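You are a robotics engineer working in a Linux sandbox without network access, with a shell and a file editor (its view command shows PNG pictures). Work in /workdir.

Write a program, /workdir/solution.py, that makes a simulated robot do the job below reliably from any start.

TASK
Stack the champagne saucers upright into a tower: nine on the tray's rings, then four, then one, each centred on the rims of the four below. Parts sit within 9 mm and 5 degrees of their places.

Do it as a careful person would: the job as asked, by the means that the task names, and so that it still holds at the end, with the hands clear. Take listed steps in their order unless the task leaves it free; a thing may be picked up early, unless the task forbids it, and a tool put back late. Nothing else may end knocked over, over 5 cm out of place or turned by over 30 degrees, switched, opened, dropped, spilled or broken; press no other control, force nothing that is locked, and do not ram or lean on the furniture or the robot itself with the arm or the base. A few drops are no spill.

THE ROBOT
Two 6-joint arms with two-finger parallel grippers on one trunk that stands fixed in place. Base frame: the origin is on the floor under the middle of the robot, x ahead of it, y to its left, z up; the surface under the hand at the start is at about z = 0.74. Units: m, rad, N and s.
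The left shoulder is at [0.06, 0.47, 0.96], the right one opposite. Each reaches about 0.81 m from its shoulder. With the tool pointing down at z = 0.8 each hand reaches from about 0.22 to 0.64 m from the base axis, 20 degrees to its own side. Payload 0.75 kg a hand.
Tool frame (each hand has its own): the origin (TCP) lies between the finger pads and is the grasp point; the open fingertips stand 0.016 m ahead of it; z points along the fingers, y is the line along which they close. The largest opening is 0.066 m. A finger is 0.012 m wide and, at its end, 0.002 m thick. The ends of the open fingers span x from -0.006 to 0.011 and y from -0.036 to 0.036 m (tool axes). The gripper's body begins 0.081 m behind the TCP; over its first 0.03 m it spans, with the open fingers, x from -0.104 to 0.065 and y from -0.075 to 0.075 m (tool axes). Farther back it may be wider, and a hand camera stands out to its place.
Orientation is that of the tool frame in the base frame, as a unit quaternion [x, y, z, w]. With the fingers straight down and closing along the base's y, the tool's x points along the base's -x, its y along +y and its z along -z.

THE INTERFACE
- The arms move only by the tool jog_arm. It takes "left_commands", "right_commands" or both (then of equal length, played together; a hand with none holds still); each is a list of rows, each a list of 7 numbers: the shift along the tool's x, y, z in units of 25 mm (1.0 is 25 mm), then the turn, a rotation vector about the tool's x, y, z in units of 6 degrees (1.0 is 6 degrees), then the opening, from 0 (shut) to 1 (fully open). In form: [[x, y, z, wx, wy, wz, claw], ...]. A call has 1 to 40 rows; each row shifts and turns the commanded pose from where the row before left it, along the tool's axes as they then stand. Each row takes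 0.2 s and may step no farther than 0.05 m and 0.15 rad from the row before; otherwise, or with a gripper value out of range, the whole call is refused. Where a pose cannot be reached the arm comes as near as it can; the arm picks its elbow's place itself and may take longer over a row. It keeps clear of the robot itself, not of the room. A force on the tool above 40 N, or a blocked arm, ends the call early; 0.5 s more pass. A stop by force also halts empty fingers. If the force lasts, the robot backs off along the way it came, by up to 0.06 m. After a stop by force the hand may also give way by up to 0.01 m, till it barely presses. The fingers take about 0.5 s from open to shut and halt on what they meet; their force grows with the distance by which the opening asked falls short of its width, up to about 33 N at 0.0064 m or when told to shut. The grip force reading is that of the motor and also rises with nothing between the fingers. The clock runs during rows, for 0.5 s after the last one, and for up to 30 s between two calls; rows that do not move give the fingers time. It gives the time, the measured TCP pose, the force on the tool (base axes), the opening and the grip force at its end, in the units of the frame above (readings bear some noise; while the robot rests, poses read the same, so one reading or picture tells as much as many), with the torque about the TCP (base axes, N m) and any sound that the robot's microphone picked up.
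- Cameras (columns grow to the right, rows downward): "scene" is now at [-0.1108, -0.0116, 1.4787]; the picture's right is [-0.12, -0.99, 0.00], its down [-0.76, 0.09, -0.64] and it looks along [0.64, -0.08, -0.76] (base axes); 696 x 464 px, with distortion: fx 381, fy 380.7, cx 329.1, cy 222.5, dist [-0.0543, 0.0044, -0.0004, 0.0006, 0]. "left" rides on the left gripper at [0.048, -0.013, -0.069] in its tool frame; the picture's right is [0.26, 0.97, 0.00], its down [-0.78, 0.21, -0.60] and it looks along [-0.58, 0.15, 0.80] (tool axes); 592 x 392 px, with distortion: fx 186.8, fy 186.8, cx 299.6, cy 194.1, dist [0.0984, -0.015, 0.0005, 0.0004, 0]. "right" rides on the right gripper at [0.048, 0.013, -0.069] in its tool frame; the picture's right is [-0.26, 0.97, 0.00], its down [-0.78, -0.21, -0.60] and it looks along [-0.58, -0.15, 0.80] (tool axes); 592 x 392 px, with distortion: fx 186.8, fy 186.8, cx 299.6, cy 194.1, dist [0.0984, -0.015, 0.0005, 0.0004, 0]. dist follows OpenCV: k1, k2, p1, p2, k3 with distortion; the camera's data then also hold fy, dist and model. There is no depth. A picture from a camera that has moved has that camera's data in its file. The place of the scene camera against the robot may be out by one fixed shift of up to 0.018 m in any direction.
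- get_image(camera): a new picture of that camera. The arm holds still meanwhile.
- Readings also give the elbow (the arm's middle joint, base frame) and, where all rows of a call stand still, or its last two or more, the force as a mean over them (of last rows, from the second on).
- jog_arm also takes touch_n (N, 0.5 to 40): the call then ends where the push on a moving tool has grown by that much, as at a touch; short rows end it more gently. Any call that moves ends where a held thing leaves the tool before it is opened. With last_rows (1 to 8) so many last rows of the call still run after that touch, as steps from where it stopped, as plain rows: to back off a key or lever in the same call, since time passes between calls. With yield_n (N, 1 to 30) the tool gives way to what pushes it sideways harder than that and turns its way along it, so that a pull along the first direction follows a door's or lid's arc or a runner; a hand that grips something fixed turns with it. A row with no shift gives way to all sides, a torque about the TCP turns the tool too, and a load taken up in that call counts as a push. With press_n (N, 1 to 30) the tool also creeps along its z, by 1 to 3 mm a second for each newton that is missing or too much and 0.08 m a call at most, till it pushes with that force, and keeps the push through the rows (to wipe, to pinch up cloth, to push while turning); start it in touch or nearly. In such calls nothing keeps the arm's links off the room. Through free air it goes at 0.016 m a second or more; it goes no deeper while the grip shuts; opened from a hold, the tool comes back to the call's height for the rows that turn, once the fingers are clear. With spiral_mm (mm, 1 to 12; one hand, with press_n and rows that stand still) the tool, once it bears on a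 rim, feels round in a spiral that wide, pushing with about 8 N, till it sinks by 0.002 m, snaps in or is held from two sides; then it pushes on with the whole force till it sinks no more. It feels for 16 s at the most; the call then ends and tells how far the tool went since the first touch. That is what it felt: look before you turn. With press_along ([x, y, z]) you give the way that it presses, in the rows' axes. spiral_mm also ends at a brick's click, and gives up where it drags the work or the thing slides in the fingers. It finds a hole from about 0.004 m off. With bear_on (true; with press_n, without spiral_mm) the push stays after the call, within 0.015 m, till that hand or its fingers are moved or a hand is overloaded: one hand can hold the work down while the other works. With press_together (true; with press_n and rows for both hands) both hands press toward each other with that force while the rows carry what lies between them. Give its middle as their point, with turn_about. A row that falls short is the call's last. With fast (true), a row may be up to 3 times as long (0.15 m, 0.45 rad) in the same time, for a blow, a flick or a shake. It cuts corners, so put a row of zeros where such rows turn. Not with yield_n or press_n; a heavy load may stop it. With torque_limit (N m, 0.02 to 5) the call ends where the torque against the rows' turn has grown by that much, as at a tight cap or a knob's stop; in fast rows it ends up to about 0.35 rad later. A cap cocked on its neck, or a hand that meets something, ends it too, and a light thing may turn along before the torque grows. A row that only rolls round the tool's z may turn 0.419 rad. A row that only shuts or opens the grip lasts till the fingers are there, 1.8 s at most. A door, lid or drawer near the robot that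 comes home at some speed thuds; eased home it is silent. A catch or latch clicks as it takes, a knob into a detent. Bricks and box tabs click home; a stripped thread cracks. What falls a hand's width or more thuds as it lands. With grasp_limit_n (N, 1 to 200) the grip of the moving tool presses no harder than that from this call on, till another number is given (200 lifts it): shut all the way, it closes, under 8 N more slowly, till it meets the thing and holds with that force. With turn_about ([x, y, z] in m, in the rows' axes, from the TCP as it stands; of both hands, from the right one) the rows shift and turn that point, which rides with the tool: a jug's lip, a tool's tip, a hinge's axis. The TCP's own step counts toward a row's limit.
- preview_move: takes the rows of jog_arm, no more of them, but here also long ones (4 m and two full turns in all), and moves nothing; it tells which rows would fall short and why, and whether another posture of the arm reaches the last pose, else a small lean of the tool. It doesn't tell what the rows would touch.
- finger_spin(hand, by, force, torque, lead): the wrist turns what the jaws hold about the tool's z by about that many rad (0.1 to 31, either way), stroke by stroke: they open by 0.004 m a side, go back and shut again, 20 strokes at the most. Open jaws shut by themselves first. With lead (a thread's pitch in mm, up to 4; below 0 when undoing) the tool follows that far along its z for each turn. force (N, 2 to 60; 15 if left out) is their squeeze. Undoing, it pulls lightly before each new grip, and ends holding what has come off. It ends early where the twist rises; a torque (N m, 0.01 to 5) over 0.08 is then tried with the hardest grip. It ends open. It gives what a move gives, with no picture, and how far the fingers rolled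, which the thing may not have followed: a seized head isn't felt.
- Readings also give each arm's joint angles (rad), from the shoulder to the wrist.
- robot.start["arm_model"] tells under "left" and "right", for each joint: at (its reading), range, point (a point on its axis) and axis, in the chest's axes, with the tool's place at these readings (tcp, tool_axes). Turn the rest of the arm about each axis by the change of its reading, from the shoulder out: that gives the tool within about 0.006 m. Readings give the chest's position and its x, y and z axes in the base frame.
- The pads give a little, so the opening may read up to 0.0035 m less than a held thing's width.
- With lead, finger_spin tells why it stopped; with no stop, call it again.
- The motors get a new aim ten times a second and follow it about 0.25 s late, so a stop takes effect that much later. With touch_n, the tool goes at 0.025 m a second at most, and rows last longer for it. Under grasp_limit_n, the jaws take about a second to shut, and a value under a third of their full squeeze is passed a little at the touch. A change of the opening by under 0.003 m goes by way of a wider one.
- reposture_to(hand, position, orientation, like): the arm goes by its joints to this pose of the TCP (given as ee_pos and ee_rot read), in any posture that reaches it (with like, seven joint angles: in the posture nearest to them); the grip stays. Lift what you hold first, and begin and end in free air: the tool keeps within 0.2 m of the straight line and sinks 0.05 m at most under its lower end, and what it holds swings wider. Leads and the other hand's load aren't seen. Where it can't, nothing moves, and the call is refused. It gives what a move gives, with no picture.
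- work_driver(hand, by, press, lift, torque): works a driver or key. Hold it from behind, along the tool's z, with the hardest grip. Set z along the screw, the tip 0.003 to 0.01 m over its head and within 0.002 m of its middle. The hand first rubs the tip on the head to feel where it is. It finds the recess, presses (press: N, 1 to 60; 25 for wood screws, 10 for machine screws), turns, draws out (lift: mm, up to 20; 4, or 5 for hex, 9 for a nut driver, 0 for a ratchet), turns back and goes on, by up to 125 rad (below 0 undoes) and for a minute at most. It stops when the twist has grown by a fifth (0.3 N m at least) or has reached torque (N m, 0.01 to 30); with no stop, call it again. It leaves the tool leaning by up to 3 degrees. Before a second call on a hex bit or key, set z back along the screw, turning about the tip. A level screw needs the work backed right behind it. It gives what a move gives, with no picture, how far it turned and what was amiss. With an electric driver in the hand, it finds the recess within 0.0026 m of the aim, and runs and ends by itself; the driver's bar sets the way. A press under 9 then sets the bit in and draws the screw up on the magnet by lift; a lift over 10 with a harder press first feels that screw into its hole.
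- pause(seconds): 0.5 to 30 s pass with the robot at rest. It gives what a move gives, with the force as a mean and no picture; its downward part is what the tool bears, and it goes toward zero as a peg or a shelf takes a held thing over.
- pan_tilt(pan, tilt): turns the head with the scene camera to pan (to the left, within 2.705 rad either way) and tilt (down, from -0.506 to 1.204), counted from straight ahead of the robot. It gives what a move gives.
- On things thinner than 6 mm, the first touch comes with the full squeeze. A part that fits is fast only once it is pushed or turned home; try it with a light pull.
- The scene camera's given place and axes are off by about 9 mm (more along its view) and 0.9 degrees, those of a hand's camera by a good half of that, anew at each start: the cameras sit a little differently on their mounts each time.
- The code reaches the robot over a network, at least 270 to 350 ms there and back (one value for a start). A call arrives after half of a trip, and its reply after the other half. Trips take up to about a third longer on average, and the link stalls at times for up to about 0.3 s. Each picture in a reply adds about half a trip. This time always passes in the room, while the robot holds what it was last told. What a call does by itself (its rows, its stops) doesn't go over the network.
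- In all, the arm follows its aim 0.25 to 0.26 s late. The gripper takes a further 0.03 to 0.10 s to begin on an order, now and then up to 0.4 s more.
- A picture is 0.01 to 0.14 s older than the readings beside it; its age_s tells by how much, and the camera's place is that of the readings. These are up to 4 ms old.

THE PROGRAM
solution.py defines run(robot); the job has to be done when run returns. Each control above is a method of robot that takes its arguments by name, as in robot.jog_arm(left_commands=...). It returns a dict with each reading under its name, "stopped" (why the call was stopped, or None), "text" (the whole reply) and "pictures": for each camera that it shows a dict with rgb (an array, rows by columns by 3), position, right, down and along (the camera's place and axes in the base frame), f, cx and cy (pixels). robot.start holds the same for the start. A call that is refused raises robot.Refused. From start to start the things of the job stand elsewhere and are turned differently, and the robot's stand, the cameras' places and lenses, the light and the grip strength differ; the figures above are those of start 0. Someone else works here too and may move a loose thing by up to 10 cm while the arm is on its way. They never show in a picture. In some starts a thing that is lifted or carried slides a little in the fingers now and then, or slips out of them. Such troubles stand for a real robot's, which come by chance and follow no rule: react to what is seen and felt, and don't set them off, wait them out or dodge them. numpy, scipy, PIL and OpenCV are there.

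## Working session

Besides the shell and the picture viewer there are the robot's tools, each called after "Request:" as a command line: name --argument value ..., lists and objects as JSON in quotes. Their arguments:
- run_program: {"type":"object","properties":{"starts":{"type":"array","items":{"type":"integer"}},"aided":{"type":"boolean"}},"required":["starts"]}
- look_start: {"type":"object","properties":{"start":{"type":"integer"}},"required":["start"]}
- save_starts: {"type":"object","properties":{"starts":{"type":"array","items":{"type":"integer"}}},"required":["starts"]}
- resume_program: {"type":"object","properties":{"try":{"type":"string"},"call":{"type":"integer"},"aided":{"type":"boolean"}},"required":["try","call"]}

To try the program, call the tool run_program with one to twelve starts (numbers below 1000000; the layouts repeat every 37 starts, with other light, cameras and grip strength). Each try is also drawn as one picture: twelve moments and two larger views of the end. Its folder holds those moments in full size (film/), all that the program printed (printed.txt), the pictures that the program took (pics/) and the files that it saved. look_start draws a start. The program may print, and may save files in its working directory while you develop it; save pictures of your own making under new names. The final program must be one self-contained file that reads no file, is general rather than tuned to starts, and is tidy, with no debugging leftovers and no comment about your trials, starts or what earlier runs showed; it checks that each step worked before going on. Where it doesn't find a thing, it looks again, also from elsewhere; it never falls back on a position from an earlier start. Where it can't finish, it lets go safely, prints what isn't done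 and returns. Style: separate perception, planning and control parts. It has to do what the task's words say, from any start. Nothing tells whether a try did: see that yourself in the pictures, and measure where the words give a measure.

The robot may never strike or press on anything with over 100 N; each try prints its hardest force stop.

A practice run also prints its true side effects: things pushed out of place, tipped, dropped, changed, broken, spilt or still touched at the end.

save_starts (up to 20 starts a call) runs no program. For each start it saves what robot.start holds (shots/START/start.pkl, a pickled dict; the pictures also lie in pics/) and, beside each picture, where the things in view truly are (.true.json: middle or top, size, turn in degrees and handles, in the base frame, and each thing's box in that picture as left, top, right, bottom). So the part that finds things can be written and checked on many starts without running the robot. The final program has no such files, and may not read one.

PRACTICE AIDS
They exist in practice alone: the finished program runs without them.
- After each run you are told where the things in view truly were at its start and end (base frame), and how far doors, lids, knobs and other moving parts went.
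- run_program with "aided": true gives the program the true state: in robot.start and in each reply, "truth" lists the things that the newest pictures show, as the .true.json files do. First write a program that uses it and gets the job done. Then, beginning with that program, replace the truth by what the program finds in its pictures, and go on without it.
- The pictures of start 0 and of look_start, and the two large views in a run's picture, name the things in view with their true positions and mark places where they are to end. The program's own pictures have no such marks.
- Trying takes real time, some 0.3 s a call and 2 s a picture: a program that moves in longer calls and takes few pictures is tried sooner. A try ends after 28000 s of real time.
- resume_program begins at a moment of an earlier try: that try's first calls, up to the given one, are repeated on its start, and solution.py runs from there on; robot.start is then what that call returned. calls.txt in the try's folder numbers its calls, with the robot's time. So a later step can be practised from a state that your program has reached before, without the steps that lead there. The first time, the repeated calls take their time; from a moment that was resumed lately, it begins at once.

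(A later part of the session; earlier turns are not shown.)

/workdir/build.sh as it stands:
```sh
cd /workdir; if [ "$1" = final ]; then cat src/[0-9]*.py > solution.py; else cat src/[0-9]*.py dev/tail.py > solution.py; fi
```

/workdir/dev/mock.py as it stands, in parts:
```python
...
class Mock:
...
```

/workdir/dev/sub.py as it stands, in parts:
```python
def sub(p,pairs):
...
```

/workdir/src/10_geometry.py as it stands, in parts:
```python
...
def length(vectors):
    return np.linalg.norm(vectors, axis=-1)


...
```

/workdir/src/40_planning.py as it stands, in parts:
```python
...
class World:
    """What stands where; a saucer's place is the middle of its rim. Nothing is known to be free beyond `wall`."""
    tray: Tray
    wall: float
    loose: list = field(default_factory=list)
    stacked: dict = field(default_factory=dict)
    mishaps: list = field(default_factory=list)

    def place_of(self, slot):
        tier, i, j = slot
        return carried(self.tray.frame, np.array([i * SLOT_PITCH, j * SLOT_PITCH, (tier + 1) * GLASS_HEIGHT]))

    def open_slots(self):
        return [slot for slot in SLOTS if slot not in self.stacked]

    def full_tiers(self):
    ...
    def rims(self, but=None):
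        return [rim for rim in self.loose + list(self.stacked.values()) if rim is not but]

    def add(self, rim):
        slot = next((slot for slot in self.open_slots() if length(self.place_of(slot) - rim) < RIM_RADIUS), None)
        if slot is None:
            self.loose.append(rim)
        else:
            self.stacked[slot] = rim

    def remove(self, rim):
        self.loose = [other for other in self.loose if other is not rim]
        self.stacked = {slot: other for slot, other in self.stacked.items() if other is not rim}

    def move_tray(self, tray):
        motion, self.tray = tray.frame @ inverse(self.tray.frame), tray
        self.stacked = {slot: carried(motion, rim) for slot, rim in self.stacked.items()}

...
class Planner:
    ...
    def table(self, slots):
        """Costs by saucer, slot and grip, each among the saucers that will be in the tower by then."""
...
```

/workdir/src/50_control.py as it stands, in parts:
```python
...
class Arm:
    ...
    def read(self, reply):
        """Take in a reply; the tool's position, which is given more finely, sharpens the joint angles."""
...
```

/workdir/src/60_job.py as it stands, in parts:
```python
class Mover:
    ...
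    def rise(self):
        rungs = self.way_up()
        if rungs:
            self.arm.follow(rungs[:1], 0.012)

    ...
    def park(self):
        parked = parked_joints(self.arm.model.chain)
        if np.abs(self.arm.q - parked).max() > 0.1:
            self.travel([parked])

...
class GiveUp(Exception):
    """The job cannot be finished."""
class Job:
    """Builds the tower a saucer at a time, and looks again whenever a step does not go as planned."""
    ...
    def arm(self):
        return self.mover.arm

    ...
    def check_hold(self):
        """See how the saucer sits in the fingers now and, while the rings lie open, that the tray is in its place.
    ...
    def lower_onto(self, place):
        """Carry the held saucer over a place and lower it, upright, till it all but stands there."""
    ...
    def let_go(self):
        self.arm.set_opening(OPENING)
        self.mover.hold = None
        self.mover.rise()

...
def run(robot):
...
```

```bash
cd /workdir && cat src/60_job.py
```

```text
class Mover:
    """Takes the hands about the room, one at a time, while the other waits in its parking place."""

    def __init__(self, arms, world):
        self.arms, self.world = arms, world
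        self.arm = arms["left"]
        self.hold = None

    def space(self, floor=TRAY_EDGE_Z, but=None):
        return Space(self.arm.model, self.world.rims(but), self.world.wall, floor)

    def way_up(self):
        hold = np.eye(4) if self.hold is None else self.hold
        return ladder(self.space(), self.arm.tool @ inverse(hold), hold)

    def rise(self):
        rungs = self.way_up()
        if rungs:
            self.arm.follow(rungs[:1], 0.012)

    def travel(self, rungs, lowest=0, floor=RIM_LEVEL):
        """Go over to a ladder, above the floor if it can, and down it to rung `lowest`. Gives the rung reached."""
        ascent = [self.arm.steering(), *self.way_up()]
        for height, margin in ((floor, 0.022), (floor, 0.008), (TRAY_EDGE_Z, 0.008)):
            found = route(self.space(height), margin, ascent, rungs, self.hold)
            if found:
                way, rung = found
                self.arm.follow(way + rungs[lowest:rung][::-1])
                return min(lowest, rung)
        raise NoWay("no free way was found")

    def park(self):
        parked = parked_joints(self.arm.model.chain)
        if np.abs(self.arm.q - parked).max() > 0.1:
            self.travel([parked])

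    def use(self, side):
        if side != self.arm.side:
            self.park()
            self.arm = self.arms[side]

    def look_from(self, rungs, lowest=0, floor=RIM_LEVEL):
        """Views from a rung of a ladder: one, or none where the hand cannot get there."""
        try:
            self.travel(rungs, lowest, floor)
        except NoWay:
            return []
        return [self.arm.look()]

    def look_down_on(self, target, distances):
        q = overhead_viewpoint(self.space(RIM_LEVEL), target, distances)
        return [] if q is None else self.look_from([q])

    def approach(self, saucer, hold, height, tolerance, tries=3):
        """Bring the grip on a saucer, held or not, to `height` over where it is to be. Gives the height left."""
        q = raised(self.arm.model, saucer, hold, height, 4)
        if q is None:
            raise Surprise("the place is out of reach")
        point = np.zeros(3) if self.hold is None else carried(inverse(hold), -0.05 * UP)
        miss = self.arm.settle(q, point, tolerance, 0.007 if height < 0.02 else 0.02, tries)
        if length(miss / (np.array(tolerance) + 0.005)) > 1:
            raise Surprise("the hand did not get where it was sent")
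        return height - miss[2]


# ======================================================================================
# The job
# ======================================================================================

MOST_SETBACKS = 8
LEAST_TABLE_DEPTH = 0.55


class GiveUp(Exception):
    """The job cannot be finished."""


class Job:
    """Builds the tower a saucer at a time, and looks again whenever a step does not go as planned."""

    def __init__(self, robot):
        self.robot = robot
        self.arms = {side: Arm(robot, side) for side in SIDES}
        self.models = {side: arm.model for side, arm in self.arms.items()}
        self.world = World(Tray(0, 0, 0), LEAST_TABLE_DEPTH)
        self.mover = Mover(self.arms, self.world)
        self.planner = Planner(self.models, self.world)
        self.watch = None
        self.calibrated = False
        self.inspected_tiers = 0

    @property
    def arm(self):
        return self.mover.arm

    # ---- finding things

    def scene_view(self, pan=None):
        if pan is not None:
            self.robot.pan_tilt(pan=pan, tilt=0.85)
        return View(self.robot.get_image(camera="scene")["pictures"]["scene"])

    def find_tray(self, pan):
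        """Find the tray, and learn on its rings how the arms and their cameras are off."""
        mover, floor = self.mover, RIM_LEVEL + 0.025
        tray, _ = match_rings(self.scene_view(pan), (0.45, 0), 0.25, np.radians(np.arange(-45, 45, 3)), (0.97, 1, 1.03))
        self.world.move_tray(tray)
        self.world.wall = max(self.world.wall, min(tray.x + TRAY_HALF, 0.62))
        shots = []
        for side in SIDES:
            mover.use(side)
            for q in calibration_poses(mover.space(floor), tray, 8):
                for view in mover.look_from([q], floor=floor):
                    marks = register_on_rings(view, tray, [0.03] * 3 + [0.08] * 3)
                    if marks is not None:
                        shots.append((side, self.arm.q, marks))
            if sum(shot[0] == side for shot in shots) < 5:
                raise Surprise("the tray's rings were not seen well")
        tray, misses = calibrate(self.models, shots, tray)
        self.world.move_tray(tray)
        if np.median(misses) > 0.5:
            raise Surprise("the pictures of the rings do not agree")
        self.calibrated = True

    def overview(self, pans):
        """Views from both parked hands and from the head."""
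        self.mover.park()
        views = [arm.look() for arm in self.arms.values()]
        for pan in pans:
            views.append(self.scene_view(pan))
            register_on_rings(views[-1], self.world.tray, [0.02] * 6)
        return views

    def closer_views(self):
        """Views of both sides of the table from above."""
        views = []
        for side, y in zip(SIDES, (0.3, -0.3)):
            self.mover.use(side)
            for x in (-0.06, 0.14):
                views += self.mover.look_down_on(np.array([self.world.tray.x + x, y, RIM_LEVEL]), (0.24, 0.3))
        return views

    def survey(self):
        """Find the saucers that are not in the tower yet; while some are unclear, look from more places."""
        world, views = self.world, []
        for look in (lambda: self.overview([None]), lambda: self.closer_views() + self.overview([0.3, -0.3, 0.0])):
            views += look()
            found = [(rim, score * 0.85 ** len(world.failed_grips(rim)))
                     for rim, score in find_saucers(views, world.tray, world.stacked.values())]
            found = sorted(found, key=lambda item: -item[1])[:len(world.open_slots())]
            world.loose = [rim for rim, score in found if score > 0.75 * CLEAR_RIM]
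            clear = [rim for rim, score in found if score > CLEAR_RIM]
            world.wall = max([world.wall] + [rim[0] + RIM_RADIUS + 0.008 for rim in clear])
            if len(clear) == len(world.open_slots()):
                break

    def see_standing(self, rim, reach):
        return see_standing(Edges(self.arm.look()), rim, reach)

    def close_look(self, place, grip):
        """The rim of a saucer at or near a place, seen from where the grip hovers over it, or None."""
        stance = self.planner.stance(grip, place, self.world.rims(but=place))
        if stance is not None:
            self.mover.use(grip.side)
            for lowest in (0, 1):
                for view in self.mover.look_from(ladder(self.mover.space(), stance.saucer, grip.hold), lowest):
                    seen = see_standing(Edges(view), place, 0.025)
                    if seen is not None:
                        return seen
        return None

    def inspect(self, tier):
        """See that the saucers of a full tier still stand where they were set, before anything is put on them."""
        world, doubtful = self.world, [slot for slot in SLOTS if slot[0] == tier]
        for view in self.mover.look_down_on(world.place_of((tier, 0, 0)), (0.17, 0.21)):
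            edges = Edges(view)
            seen = {slot: see_standing(edges, world.stacked[slot], 0.006) for slot in doubtful}
            doubtful = [slot for slot, rim in seen.items() if rim is None or length(rim - world.stacked[slot]) > 0.0045]
        for slot in doubtful:
            grip = self.planner.best_grip(world.stacked[slot])
            rim = None if grip is None else self.close_look(world.stacked[slot], grip)
            if rim is None:
                raise GiveUp(f"the saucer in slot {slot} is no longer seen standing")
            world.stacked[slot] = rim

    # ---- one saucer

    def pick(self, rim, grip):
        """Pinch a saucer's wall and lift it. It is looked at twice on the way down, as someone may be moving it."""
        mover, arm = self.mover, self.arm
        axes = self.planner.stance(grip, rim, self.world.rims(but=rim)).saucer[:3, :3]
        arm.opening = OPENING
        mover.travel(ladder(mover.space(), pose(rim, axes), grip.hold))
        first = self.see_standing(rim, 0.014)
        if first is None or length(first - rim) > 0.025:
            raise Surprise("the saucer is no longer where it was")
        mover.approach(pose(first, axes), grip.hold, 0.028, [0.004, 0.004, 0.008])
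        second = self.see_standing(first, 0.008)
        if second is None or length(second - first) > 0.005:
            raise Surprise("the saucer does not stand still")
        mover.approach(pose((first + second) / 2, axes), grip.hold, 0, [0.0025, 0.0025, 0.0025], tries=2)
        arm.set_opening(0, 3)
        arm.firm_up()
        if not NARROWEST_PINCH < arm.width <= WIDEST_PINCH:
            raise Surprise("the fingers missed the saucer")
        self.world.remove(rim)
        mover.hold, self.watch = grip.hold, HoldWatch(arm.width)

    def check_hold(self):
        """See how the saucer sits in the fingers now and, while the rings lie open, that the tray is in its place.

        Gives how far the saucer's foot has shifted against the hand."""
        mover, arm, before = self.mover, self.arm, self.mover.hold
        arm.firm_up()
        view = arm.look()
        seen = self.watch.see(view, arm.tool, arm.width, before)
        if seen is not None:
            mover.hold = seen
        elif arm.width <= NARROWEST_PINCH:
            mover.hold = None
            raise Surprise("the saucer has left the fingers")
        if self.calibrated and len(self.world.stacked) < 3 and tray_has_moved(view, self.world.tray):
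            self.calibrated = False
            raise Surprise("the tray has been moved")
        return length(carried(before @ inverse(mover.hold), -GLASS_HEIGHT * UP) + GLASS_HEIGHT * UP)

    def lower_onto(self, place):
        """Carry the held saucer over a place and lower it, upright, till it all but stands there."""
        mover = self.mover
        stance = best_stance(mover.space(), stances(self.arm.model, mover.hold, place))
        if stance is None:
            raise Surprise("the hand has no room at the saucer's place")
        rung = mover.travel(ladder(mover.space(), stance.saucer, mover.hold), 2)
        self.check_hold()
        self.arm.follow(ladder(mover.space(), stance.saucer, mover.hold)[rung::-1], 0.025)
        if self.watch.has_slid(self.arm.width):
            self.check_hold()
        mover.approach(stance.saucer, mover.hold, 0.025, [0.003, 0.003, 0.008])
        mover.approach(stance.saucer, mover.hold, 0.010, [0.002, 0.002, 0.005])
        if self.check_hold() > 0.006:
            raise Surprise("the saucer has slid in the fingers")
        mover.approach(stance.saucer, mover.hold, 0.005, [0.0014, 0.0014, 0.003])
        for _ in range(2):
            if mover.approach(stance.saucer, mover.hold, 0.0005, [0.003, 0.003, 0.003], tries=1) < 0.0035:
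                break

    def deliver(self, slot, origin):
        """Lower the held saucer onto its slot or, where that fails or the pinch is too shallow, where it came from.

        Gives the place that it was meant for last."""
        for attempt in range(7):
            place = self.world.place_of(slot)
            try:
                self.mover.rise()
                self.check_hold()
                if attempt > 3 or not self.calibrated or carried(self.mover.hold, 0.016 * UP)[2] > -0.007:
                    place = origin
                self.lower_onto(place)
                if attempt < 2 and self.watch.has_slid(self.arm.width):
                    raise Surprise("the saucer has slid while it was set down")
                return place
            except Surprise as surprise:
                print("While carrying:", surprise)
                if self.mover.hold is None:
                    return place
        raise GiveUp("the saucer in the hand could not be set down")

    def let_go(self):
        self.arm.set_opening(OPENING)
        self.mover.hold = None
        self.mover.rise()

    def confirm(self, place, grip):
        """See whether a saucer stands at or near a place, and note where."""
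        near = length(self.arm.tool[:3, 3] - place) < 0.08
        seen = self.see_standing(place, 0.01) if near else None
        seen = self.close_look(place, grip) if seen is None else seen
        if seen is not None:
            self.world.add(seen)
        return seen is not None

    def move(self, rim, grip, slot):
        self.mover.use(grip.side)
        self.pick(rim, grip)
        place = self.deliver(slot, rim)
        set_down = self.arm.width > NARROWEST_PINCH
        self.let_go()
        stands = self.confirm(place, grip)
        if place is rim:
            raise Surprise("the saucer had to be put back")
        if not stands and not set_down:
            raise Surprise("the saucer was lost on the way")
        if not stands:
            self.world.add(place)
            raise GiveUp(f"the saucer that was set in slot {slot} is not seen standing")

    # ---- the tower

    def advance(self):
        """Do the next thing that the tower needs. Gives False when nothing is left."""
        move = self.planner.correction()
        if move is None and self.world.full_tiers() > self.inspected_tiers:
            self.inspect(self.inspected_tiers)
            self.inspected_tiers += 1
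            return True
        if move is None and not self.world.open_slots():
            return False
        move = move or self.planner.next_move(self.arm.side)
        if move is None:
            raise Surprise("no saucer is known that can be brought to the tower")
        try:
            self.move(*move)
        except Surprise:
            self.world.mishaps.append(move[:2])
            raise
        return True

    def build(self):
        """Work on till the tower stands, or till too much has gone wrong at one and the same height of it."""
        setbacks = []
        while setbacks.count(len(self.world.stacked)) < MOST_SETBACKS:
            try:
                if setbacks:
                    self.let_go()
                    self.mover.park()
                if not self.calibrated:
                    self.find_tray((None, 0.0, 0.25, -0.25)[len(setbacks) % 4])
                self.survey()
                while self.advance():
                    pass
                return
            except Surprise as surprise:
                print("Looking again:", surprise)
                setbacks.append(len(self.world.stacked))
        raise GiveUp("too many steps went wrong")

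    def withdraw(self):
        """Take the hand away, but never drop what it holds."""
        try:
            if self.mover.hold is None and self.arm.opening == 0:
                self.let_go()
            self.mover.park()
        except (Surprise, self.robot.Refused) as trouble:
            print("The arm could not be parked:", trouble)

    def report(self):
        askew = [slot for slot in SLOTS if self.world.offset(slot) > 0.008]
        if askew:
            print("Not done: the saucers in these slots (tier, row, column) stay off their places:", *askew)
        else:
            print("The tower stands; the farthest saucer is seen %.0f mm off its place."
                  % (1000 * max(map(self.world.offset, SLOTS))))


def run(robot):
    try:
        job = Job(robot)
    except (Surprise, robot.Refused) as trouble:
        print("Nothing is done: the arms could not be brought to their parking places:", trouble)
        return
    try:
        job.build()
        job.report()
    except (GiveUp, robot.Refused) as trouble:
        print(f"Not done: {trouble}. Slots (tier, row, column) that are still empty:", job.world.open_slots())
    job.withdraw()
```

```bash
cd /workdir && cat dev/mock.py && cat dev/tail.py && cat dev/sub.py
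```

```text
exec(open('/workdir/dev/lib.py').read())
import traceback,os
DISTURB=os.environ.get('D')
class Mock:
    class Refused(Exception):pass
    def __init__(s,n):
        s.n=n;s.moved=None;s.start=start(n%37);s.C={h:Chain(h,s.start) for h in SIDES};s.cmd={};s.q={};s.w={h:.066 for h in SIDES};s.rows=s.calls=s.pics=0;s.worst=(1,);s.maxx=0
        G,c,yaw=truth(n);s.G=[np.r_[p,.84] for p in G];s.tray=Tray(*c,(yaw+np.pi/4)%(np.pi/2)-np.pi/4);s.held=None;s.rng=np.random.default_rng(n);s.job=None;s.picks=0;s.when=s.rng.integers(14) if DISTURB else -1;s.wall=np.ceil((max(g[0] for g in s.G)+.045)*20)/20
    def pan_tilt(s,**k):return s.reply()
    def disturb(s,rim):
        if s.picks!=s.when or rim[2]>.842:return
        s.when=-1;g=min(s.G,key=lambda g:length(g-rim));y=[a[1] for a in truth(s.n)[0]]
        for _ in range(99):
            a=s.rng.uniform(0,7);p=g+s.rng.uniform(.03,.1)*np.array([np.cos(a),np.sin(a),0])
            if all(o is g or length(o-p)>.088 for o in s.G) and np.abs(p[:2]-[s.tray.x,s.tray.y]).max()>.185 and s.wall-.46<p[0]<s.wall-.045 and min(y)-.04<p[1]<max(y)+.04:g[:]=p;s.moved=p.round(3);return
    def reply(s):
        d={'stopped':None,'text':''};s.calls+=1
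        for h,q in s.q.items():
            a=np.zeros(7);a[Chain.REAL_JOINTS]=q*s.C[h].signs;d[h+'_joint angles']=a.round(3);d[h+'_ee_pos']=s.C[h].forward(q)[:3,3];d[h+'_width']=s.w[h]
        return d
    def reposture_to(s,hand,position,orientation):
        s.cmd[hand]=pose(position,Rotation.from_quat(orientation).as_matrix());s.q[hand]=s.C[hand].backward(s.cmd[hand]);return s.reply()
    def jog_arm(s,**k):
        h='left' if 'left_commands' in k else 'right';R=k[h+'_commands'];assert 0<len(R)<=40
        for r in R:
            r=np.array(r);assert length(r[:3])<=2 and length(r[3:6])*np.radians(6)<=.15
            s.cmd[h]=s.cmd[h]@pose(r[:3]*.025,rotation(r[3:6]*np.radians(6)));c=s.C[h].backward(s.cmd[h]);s.rows+=1
            assert np.abs(c-s.q[h]).max()<.6,(c,s.q[h])
            s.q[h]=np.clip(s.q[h],c+np.array([-6,3,0,-3,-3,-9])/1e3,c+np.array([5,30,22,3,4,3])/1e3);T=s.C[h].forward(s.q[h])
            if r[6]==0 and s.held is None:
                i=int(np.argmin([length(g-T[:3,3]) for g in s.G]));g=s.G.pop(i);s.picks+=1;P=pose(T[:3,3])
                s.held=inverse(P@pose(axes=rotation(s.rng.normal(size=3)*[.04,.04,.1]))@inverse(P)@pose(g))@T
            if r[6]>0 and s.held is not None:s.G.append((T@inverse(s.held))[:3,3]);s.held=None
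            s.w[h]=max(r[6]*.066,.004)
            if s.job:
                G=[g for g in s.G if not(s.held is None and length(g-T[:3,3])<.06)]
                sp=Space(s.job.models[h],G,9,.7);c=sp.clearance(s.q[h],s.held if s.held is not None and sys._getframe(3).f_code.co_name=='travel' else None)
                s.worst=min(s.worst,(round(c,4),s.calls,sys._getframe(3).f_code.co_name));s.maxx=max(s.maxx,carried(T,BODY_POINTS)[:,0].max())
        return s.reply()
R=None
class V: pass
def look(a):R.pics+=1;return V()
Arm.look=look;Job.scene_view=lambda j,p:V();tray_has_moved=lambda *a:None;Edges=lambda v:v;HoldWatch.see=lambda s,v,t,w,h:see_held(v,t,h)
match_rings=lambda *a:(R.tray,1);register_on_rings=lambda *a:1;calibrate=lambda m,s,t:(t,[.1])
find_saucers=lambda v,t,st:[(g+R.rng.normal(size=3)*[.002,.002,0],.4) for g in R.G if g[2]<.843]
def see_standing(e,rim,reach):
    R.disturb(rim)
    g=min(R.G,key=lambda g:length(g-rim));return np.r_[g[:2],rim[2]] if length(g-rim)<reach*1.5 else None
def see_held(e,tool,hold):
    seen=R.held;turn=np.arctan2(hold[1,1],hold[0,1])-np.arctan2(seen[1,1],seen[0,1]);return pose(axes=rot_z(turn))@seen
if __name__=='__main__':
  for n in map(int,sys.argv[1:]):
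    R=Mock(n);t=time.time()
    try:
        J=Job(R);R.job=J;J.build();J.mover.park()
    except Exception:print(traceback.format_exc()[-600:])
    e=[min(length(g-J.world.place_of(s)) for g in R.G) for s in SLOTS]
    print(n,'stacked',len(J.world.stacked),'err %.1f'%(max(e)*1e3),'moved',R.moved,'calls',R.calls,'rows',R.rows,'pics',R.pics,'worst',R.worst,'maxx %.3f wall %.3f'%(R.maxx,J.world.wall),round(time.time()-t),flush=True)


# ---- development logging
import pickle, sys, time, traceback, copy
np.set_printoptions(precision=4, suppress=True, linewidth=200)
LOG = []
class Spy:
    def __init__(s, r): s.r = r; s.start = r.start; s.Refused = r.Refused; s.n = 0; s.last = r.start; s.truth = None
    def __getattr__(s, name):
        def call(**kw):
            d = getattr(s.r, name)(**kw); s.n += 1
            if d.get('truth'): s.truth = d['truth']
            if 'time_s' in d: s.last = d
            e = dict(k=name, n=s.n, by=callers(), truth=d.get('truth'), t=d.get('time_s'))
            if name == 'get_image':
                c = kw['camera']; e['h'] = c; e['pic'] = {k: v for k, v in d['pictures'][c].items() if k != 'rgb'}
                if JOB and c != 'scene': a = JOB[0].arms[c]; e.update(q=a.q, width=a.width, hold=JOB[0].mover.hold, errors=a.model.errors)
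            else:
                e['reply'] = {k: v for k, v in d.items() if k not in ('truth', 'pictures', 'text')}
                if d.get('stopped') or 'short' in d.get('text', ''): print('TEXT', s.n, d['text'][:300].split('time_s')[0])
            LOG.append(e); return d
        return call
JOB = []; SPY = []
def callers():
    f = sys._getframe(2); L = []
    while f and f.f_code.co_name != 'run':
        if f.f_code.co_name not in ('wrapped', 'send', 'call'): L.append(f.f_code.co_name)
        f = f.f_back
    return L[::-1]
def true_near(p):
    T = [t for t in (SPY[0].truth or []) if 'saucer' in t['name']]
    return min(T, key=lambda t: length(np.array(t['centre']) - p)) if T else None
def after(owner, name, fn):
    old = owner[name] if isinstance(owner, dict) else getattr(owner, name)
    def wrapped(*a, **k):
        r = old(*a, **k); fn(r, *a, **k); return r
    if isinstance(owner, dict): owner[name] = wrapped
    else: setattr(owner, name, wrapped)
def note(k, **kw): LOG.append(dict(k=k, n=SPY[0].n, **kw))
def mm(v): return '(' + ' '.join('%.1f' % (x * 1e3) for x in v) + ')'
after(Arm, 'follow', lambda r, a, way, *_, **k: note('follow', h=a.side, way=way, q=a.q, aim=a.aim, held=JOB[0].mover.hold is not None))
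after(Job, 'find_tray', lambda r, j, *a: note('cal', errors={h: m.errors for h, m in j.models.items()}, tray=vars(j.world.tray).copy()))
after(globals(), 'find_saucers', lambda r, *a: (note('survey', found=r), print('survey', SPY[0].n, ' '.join('%.0f' % (100*s) for _, s in r[max(0,len(SLOTS)-len(a[2])-2):len(SLOTS)-len(a[2])+1]))))
after(globals(), 'see_standing', lambda r, e, rim, *a: note('standing', rim=rim, seen=r, ev=None if r is None else evidence_for(e, pose(r))))
after(Job, 'check_hold', lambda r, j, *a: note('held', hold=j.mover.hold, saucer=j.arm.tool @ inverse(j.mover.hold)))
after(Planner, 'next_move', lambda r, *a: r and note('move', rim=r[0], grip=(r[1].side, r[1].sign, r[1].lean), slot=r[2]))
def placed(r, j, p, *a):
    slot = min(SLOTS, key=lambda s: length(j.world.place_of(s) - p)); note('put', slot=slot, place=p, seen=j.world.stacked.get(slot))
    print('%d:%.0f' % (SPY[0].n, length((j.world.stacked.get(slot, p) - p)[:2]) * 1e3), end=' ')
after(Job, 'confirm', placed)
after(Job, 'inspect', lambda r, j, t: print('[' + ' '.join('%.0f' % (1e3 * j.world.offset(s)) for s in SLOTS if s[0] == t) + ']', end=' '))
after(Planner, 'correction', lambda r, *a: r and (print('FIX', r[2], end=' '), note('move', rim=r[0], grip=(r[1].side, r[1].sign, r[1].lean), slot=r[2])))
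_init = Job.__init__
def _job(j, robot): _init(j, robot); JOB[:] = [j]
Job.__init__ = _job
_run = run
def run(robot):
    t0 = time.time(); SPY[:] = [Spy(robot)]; LOG.clear(); JOB.clear()
    LOG.append(dict(k='start', n=0, start={k: v for k, v in robot.start.items() if k != 'pictures'}))
    try: _run(SPY[0])
    except Exception: print(traceback.format_exc()[-1500:])
    finally:
        pickle.dump(LOG, open('log.pkl', 'wb')); print('real %.0f cpu %.0f calls %d sim %.0f' % (time.time() - t0, time.process_time(), SPY[0].n, SPY[0].last['time_s']))
def sub(p,pairs):
    s=open(p).read()
    for a,b in pairs:
        if isinstance(a,tuple):
            i=s.index(a[0]);j=s.index(a[1],i) if a[1] else len(s);s=s[:i]+b+s[j:]
        else:
            assert a in s,a
            s=s.replace(a,b)
    open(p,'w').write(s)
```

```bash
cd /workdir && cp -r src tmp/src_017 && python - <<'E'
exec(open('dev/sub.py').read())
sub('src/40_planning.py',[
("    stacked: dict = field(default_factory=dict)\n","    stacked: dict = field(default_factory=dict)\n    vacated: list = field(default_factory=list)\n"),
("    def remove(self, rim):\n","    def remove(self, rim):\n        self.vacated += [other for other in self.loose if other is rim]\n"),
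("    def move_tray(self, tray):\n",'''    def spare_places(self):
        """Places on the table where a saucer has stood and none is near now, the latest first."""
        return [place for place in self.vacated[::-1] if all(length((rim - place)[:2]) > 0.085 for rim in self.rims())]

    def move_tray(self, tray):
''')])
sub('src/60_job.py',[
(("    def withdraw(self):","            self.mover.park()\n        except (Surprise, self.robot.Refused)"),'''    def put_down(self):
        """Set a saucer that is still held on any free place of the table."""
        for place in self.world.spare_places():
            if self.mover.hold is None:
                break
            try:
                self.mover.rise()
                self.lower_onto(place)
                self.let_go()
                self.world.add(place)
            except Surprise as surprise:
                print("While setting down:", surprise)

    def withdraw(self):
        """Let go safely and take the hand away."""
        try:
            self.put_down()
            if self.mover.hold is not None:
                print("A saucer stays in the hand, as it cannot be set down without a fall.")
            elif self.arm.opening == 0:
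                self.let_go()
''')])
E
sed -n '/def put_down/,/def report/p' src/60_job.py; sh build.sh final; head -20 dev/lib.py
cat > dev/mock_giveup.py <<'E'
import sys
argv=sys.argv[1:];sys.argv=sys.argv[:1]
exec(open('/workdir/dev/mock.py').read().split("if __name__")[0])
_d=Job.deliver
def deliver(j,slot,origin):
    if len(j.world.stacked)==R.n%14:
        j.mover.rise();j.check_hold();j.lower_onto(j.world.place_of(slot));raise GiveUp('forced')
    return _d(j,slot,origin)
Job.deliver=deliver
_i=Job.__init__
def init(j,r):_i(j,r);r.job=j
Job.__init__=init
for n in map(int,argv):
    R=Mock(n);run(R)
    print('   ->',n,'held',R.held is not None,'n',len(R.G),'last',R.G[-1].round(3),'worst',R.worst,flush=True)
E
nproc; for s in "0 1 2" "5 8 9" "11 13 26"; do python dev/mock_giveup.py $s > "tmp/giveup_${s// /_}.txt" 2>&1 & done; wait; cat tmp/giveup_*.txt | cut -c1-170
```

```text
    def put_down(self):
        """Set a saucer that is still held on any free place of the table."""
        for place in self.world.spare_places():
            if self.mover.hold is None:
                break
            try:
                self.mover.rise()
                self.lower_onto(place)
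                self.let_go()
                self.world.add(place)
            except Surprise as surprise:
                print("While setting down:", surprise)

    def withdraw(self):
        """Let go safely and take the hand away."""
        try:
            self.put_down()
            if self.mover.hold is not None:
                print("A saucer stays in the hand, as it cannot be set down without a fall.")
            elif self.arm.opening == 0:
                self.let_go()
            self.mover.park()
        except (Surprise, self.robot.Refused) as trouble:
            print("The arm could not be parked:", trouble)

    def report(self):
import glob,pickle,json,time,sys
for _f in sorted(glob.glob('/workdir/src/[0-9]*.py')): exec(compile(open(_f).read(),_f,'exec'))
np.set_printoptions(precision=4,suppress=True,linewidth=200)
def truth(s):
    T={}
    for c in ['scene','left','right']:
        for t in json.load(open(f'/workdir/shots/{s%37}/pics/000_{c}.true.json'))['things']:
            T[(t['name'],tuple(t['centre']))]=t
    g=[t for t in T.values() if 'saucer' in t['name']]
    tr=[t for t in T.values() if 'tray' in t['name']][0]
    return np.array([t['centre'][:2] for t in g]),np.array(tr['centre'][:2]),np.radians(tr['yaw'])
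def start(s): return pickle.load(open(f'/workdir/shots/{s}/start.pkl','rb'))
def save(name,im,f=1):
    im=np.clip(np.nan_to_num(im),0,255).astype(np.uint8)
    if f!=1: im=cv2.resize(im,None,fx=f,fy=f,interpolation=cv2.INTER_CUBIC)
    cv2.imwrite(f'/workdir/tmp/{name}.png',im[...,::-1] if im.ndim==3 else im)
def srgb(v,P):
    uv=v.project(P).astype(np.float32);return cv2.remap(v.rgb,uv[...,0],uv[...,1],cv2.INTER_CUBIC)
def tile(L,n):
    L=list(L)+[np.zeros_like(L[0])]*(-len(L)%n);return np.vstack([np.hstack(L[i:i+n]) for i in range(0,len(L),n)])
2
Not done: forced. Slots (tier, row, column) that are still empty: [(0, -1.0, -1.0), (0, -1.0, 0.0), (0, -1.0, 1.0), (0, 0.0, -1.0), (0, 0.0, 0.0), (0, 0.0, 1.0), (0, 1.0,
   -> 0 held False n 14 last [0.635 0.007 0.84 ] worst (np.float64(0.0313), 21, 'travel')
Not done: forced. Slots (tier, row, column) that are still empty: [(0, -1.0, -1.0), (0, -1.0, 0.0), (0, -1.0, 1.0), (0, 0.0, -1.0), (0, 0.0, 0.0), (0, 0.0, 1.0), (0, 1.0,
   -> 1 held False n 14 last [0.506 0.284 0.84 ] worst (np.float64(0.0302), 33, 'rise')
Not done: forced. Slots (tier, row, column) that are still empty: [(0, -1.0, -1.0), (0, -1.0, 0.0), (0, -1.0, 1.0), (0, 0.0, -1.0), (0, 0.0, 0.0), (0, 0.0, 1.0), (0, 1.0,
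   -> 2 held False n 14 last [0.292 0.361 0.84 ] worst (np.float64(0.0106), 60, 'travel')
Not done: forced. Slots (tier, row, column) that are still empty: [(1, -0.5, -0.5), (1, -0.5, 0.5), (2, 0.0, 0.0)]
   -> 11 held False n 14 last [ 0.58  -0.089  0.84 ] worst (np.float64(0.0127), 182, 'travel')
Not done: forced. Slots (tier, row, column) that are still empty: [(2, 0.0, 0.0)]
   -> 13 held False n 14 last [0.599 0.333 0.84 ] worst (np.float64(0.0165), 72, 'settle')
Not done: forced. Slots (tier, row, column) that are still empty: [(1, -0.5, 0.5), (2, 0.0, 0.0)]
   -> 26 held False n 14 last [0.518 0.178 0.84 ] worst (np.float64(0.0118), 48, 'settle')
Not done: forced. Slots (tier, row, column) that are still empty: [(0, -1.0, -1.0), (0, -1.0, 0.0), (0, -1.0, 1.0), (0, 0.0, 1.0), (1, -0.5, -0.5), (1, -0.5, 0.5), (1, 0.
   -> 5 held False n 14 last [ 0.675 -0.285  0.841] worst (np.float64(0.011), 106, 'settle')
Not done: forced. Slots (tier, row, column) that are still empty: [(0, -1.0, 1.0), (1, -0.5, -0.5), (1, -0.5, 0.5), (1, 0.5, -0.5), (1, 0.5, 0.5), (2, 0.0, 0.0)]
   -> 8 held False n 14 last [ 0.448 -0.375  0.84 ] worst (np.float64(0.0126), 139, 'travel')
Not done: forced. Slots (tier, row, column) that are still empty: [(1, -0.5, -0.5), (1, -0.5, 0.5), (1, 0.5, -0.5), (1, 0.5, 0.5), (2, 0.0, 0.0)]
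   -> 9 held False n 14 last [0.63  0.303 0.84 ] worst (np.float64(0.0137), 115, 'rise')
```

```bash
cd /workdir && sh build.sh final && cat >> solution.py <<'E'

_d = Job.deliver
def _deliver(j, slot, origin):
    if len(j.world.stacked) == 1:
        j.mover.rise(); j.check_hold(); j.lower_onto(j.world.place_of(slot)); print('origin', origin); raise GiveUp('forced')
    return _d(j, slot, origin)
Job.deliver = _deliver
E
python -c "import solution" && echo ok
```

```text
ok
```

Request:
run_program --starts '[0]' --aided true

```text
start 0: the program ran to its end; ended at 218 s after 91 calls; force stops 0; side effects: none; picture: runs/018_start0/film.png
truly, at the start (base frame, m): tower tray middle [0.421, -0.043, 0.747], turned -91.0 degrees; champagne saucer middle [0.328, 0.165, 0.79], turned -87.0 degrees; champagne saucer middle [0.451, 0.186, 0.79], turned -80.0 degrees; champagne saucer middle [0.579, 0.185, 0.79], turned -113.0 degrees; champagne saucer middle [0.638, 0.008, 0.79], turned 102.0 degrees; champagne saucer middle [0.371, 0.307, 0.79], turned -60.0 degrees; champagne saucer middle [0.487, 0.305, 0.79], turned -98.0 degrees; champagne saucer middle [0.61, 0.309, 0.79], turned 85.0 degrees; champagne saucer middle [0.318, -0.273, 0.79], turned -87.0 degrees; champagne saucer middle [0.471, -0.268, 0.79], turned -101.0 degrees; champagne saucer middle [0.636, -0.264, 0.79], turned -98.0 degrees; champagne saucer middle [0.671, -0.119, 0.79], turned 131.0 degrees; champagne saucer middle [0.318, -0.395, 0.79], turned -86.0 degrees; champagne saucer middle [0.473, -0.386, 0.79], turned -94.0 degrees; champagne saucer middle [0.684, -0.397, 0.79], turned -92.0 degrees; light switch rocker middle [0.734, -0.35, 1.193], turned to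 7.0 degrees (shut -7.0, open 7.0)
truly, at the end (base frame, m): tower tray middle [0.421, -0.043, 0.747], turned -91.0 degrees; champagne saucer middle [0.328, 0.165, 0.79], turned -87.0 degrees; champagne saucer middle [0.451, 0.186, 0.79], turned -80.0 degrees; champagne saucer middle [0.579, 0.185, 0.79], turned -113.0 degrees; champagne saucer middle [0.417, -0.129, 0.795], turned 122.0 degrees; champagne saucer middle [0.371, 0.307, 0.79], turned -60.0 degrees; champagne saucer middle [0.487, 0.305, 0.79], turned -98.0 degrees; champagne saucer middle [0.61, 0.309, 0.79], turned 85.0 degrees; champagne saucer middle [0.316, -0.273, 0.79], turned -84.0 degrees; champagne saucer middle [0.471, -0.268, 0.79], turned -101.0 degrees; champagne saucer middle [0.636, -0.264, 0.79], turned -98.0 degrees; champagne saucer middle [0.671, -0.119, 0.79], turned 131.0 degrees; champagne saucer middle [0.318, -0.395, 0.79], turned -86.0 degrees; champagne saucer middle [0.473, -0.386, 0.79], turned -94.0 degrees; champagne saucer middle [0.684, -0.397, 0.79], turned -92.0 degrees
truly, parts that move: light switch rocker turns from -7 (shut) to 7 (open) degrees: 7 at the start, 7 to 7 on the way, 7 at the end
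origin [ 0.312 -0.276  0.84 ]
Not done: forced. Slots (tier, row, column) that are still empty: [(0, -1.0, -1.0), (0, -1.0, 0.0), (0, -1.0, 1.0), (0, 0.0, 0.0), (0, 0.0, 1.0), (0, 1.0, -1.0), (0, 1.0, 0.0), (0, 1.0, 1.0), (1, -0.5, -0.5), (1, -0.5, 0.5), (1, 0.5, -0.5), (1, 0.5, 0.5), (2, 0.0, 0.0)]
```

```bash
cd /workdir && sh build.sh final && python -c "import solution" && awk 'length>120' solution.py | wc -l && grep -n -i -E "truth|pickle|open\(|debug|trial|start [0-9]|TODO" solution.py; python -m pyflakes solution.py 2>&1 | head; md5sum solution.py; wc -l solution.py
```

```text
0
python3.13: No module named pyflakes
489ebbda80b54549c840a0e3ac3daac6  solution.py
1427 solution.py
```

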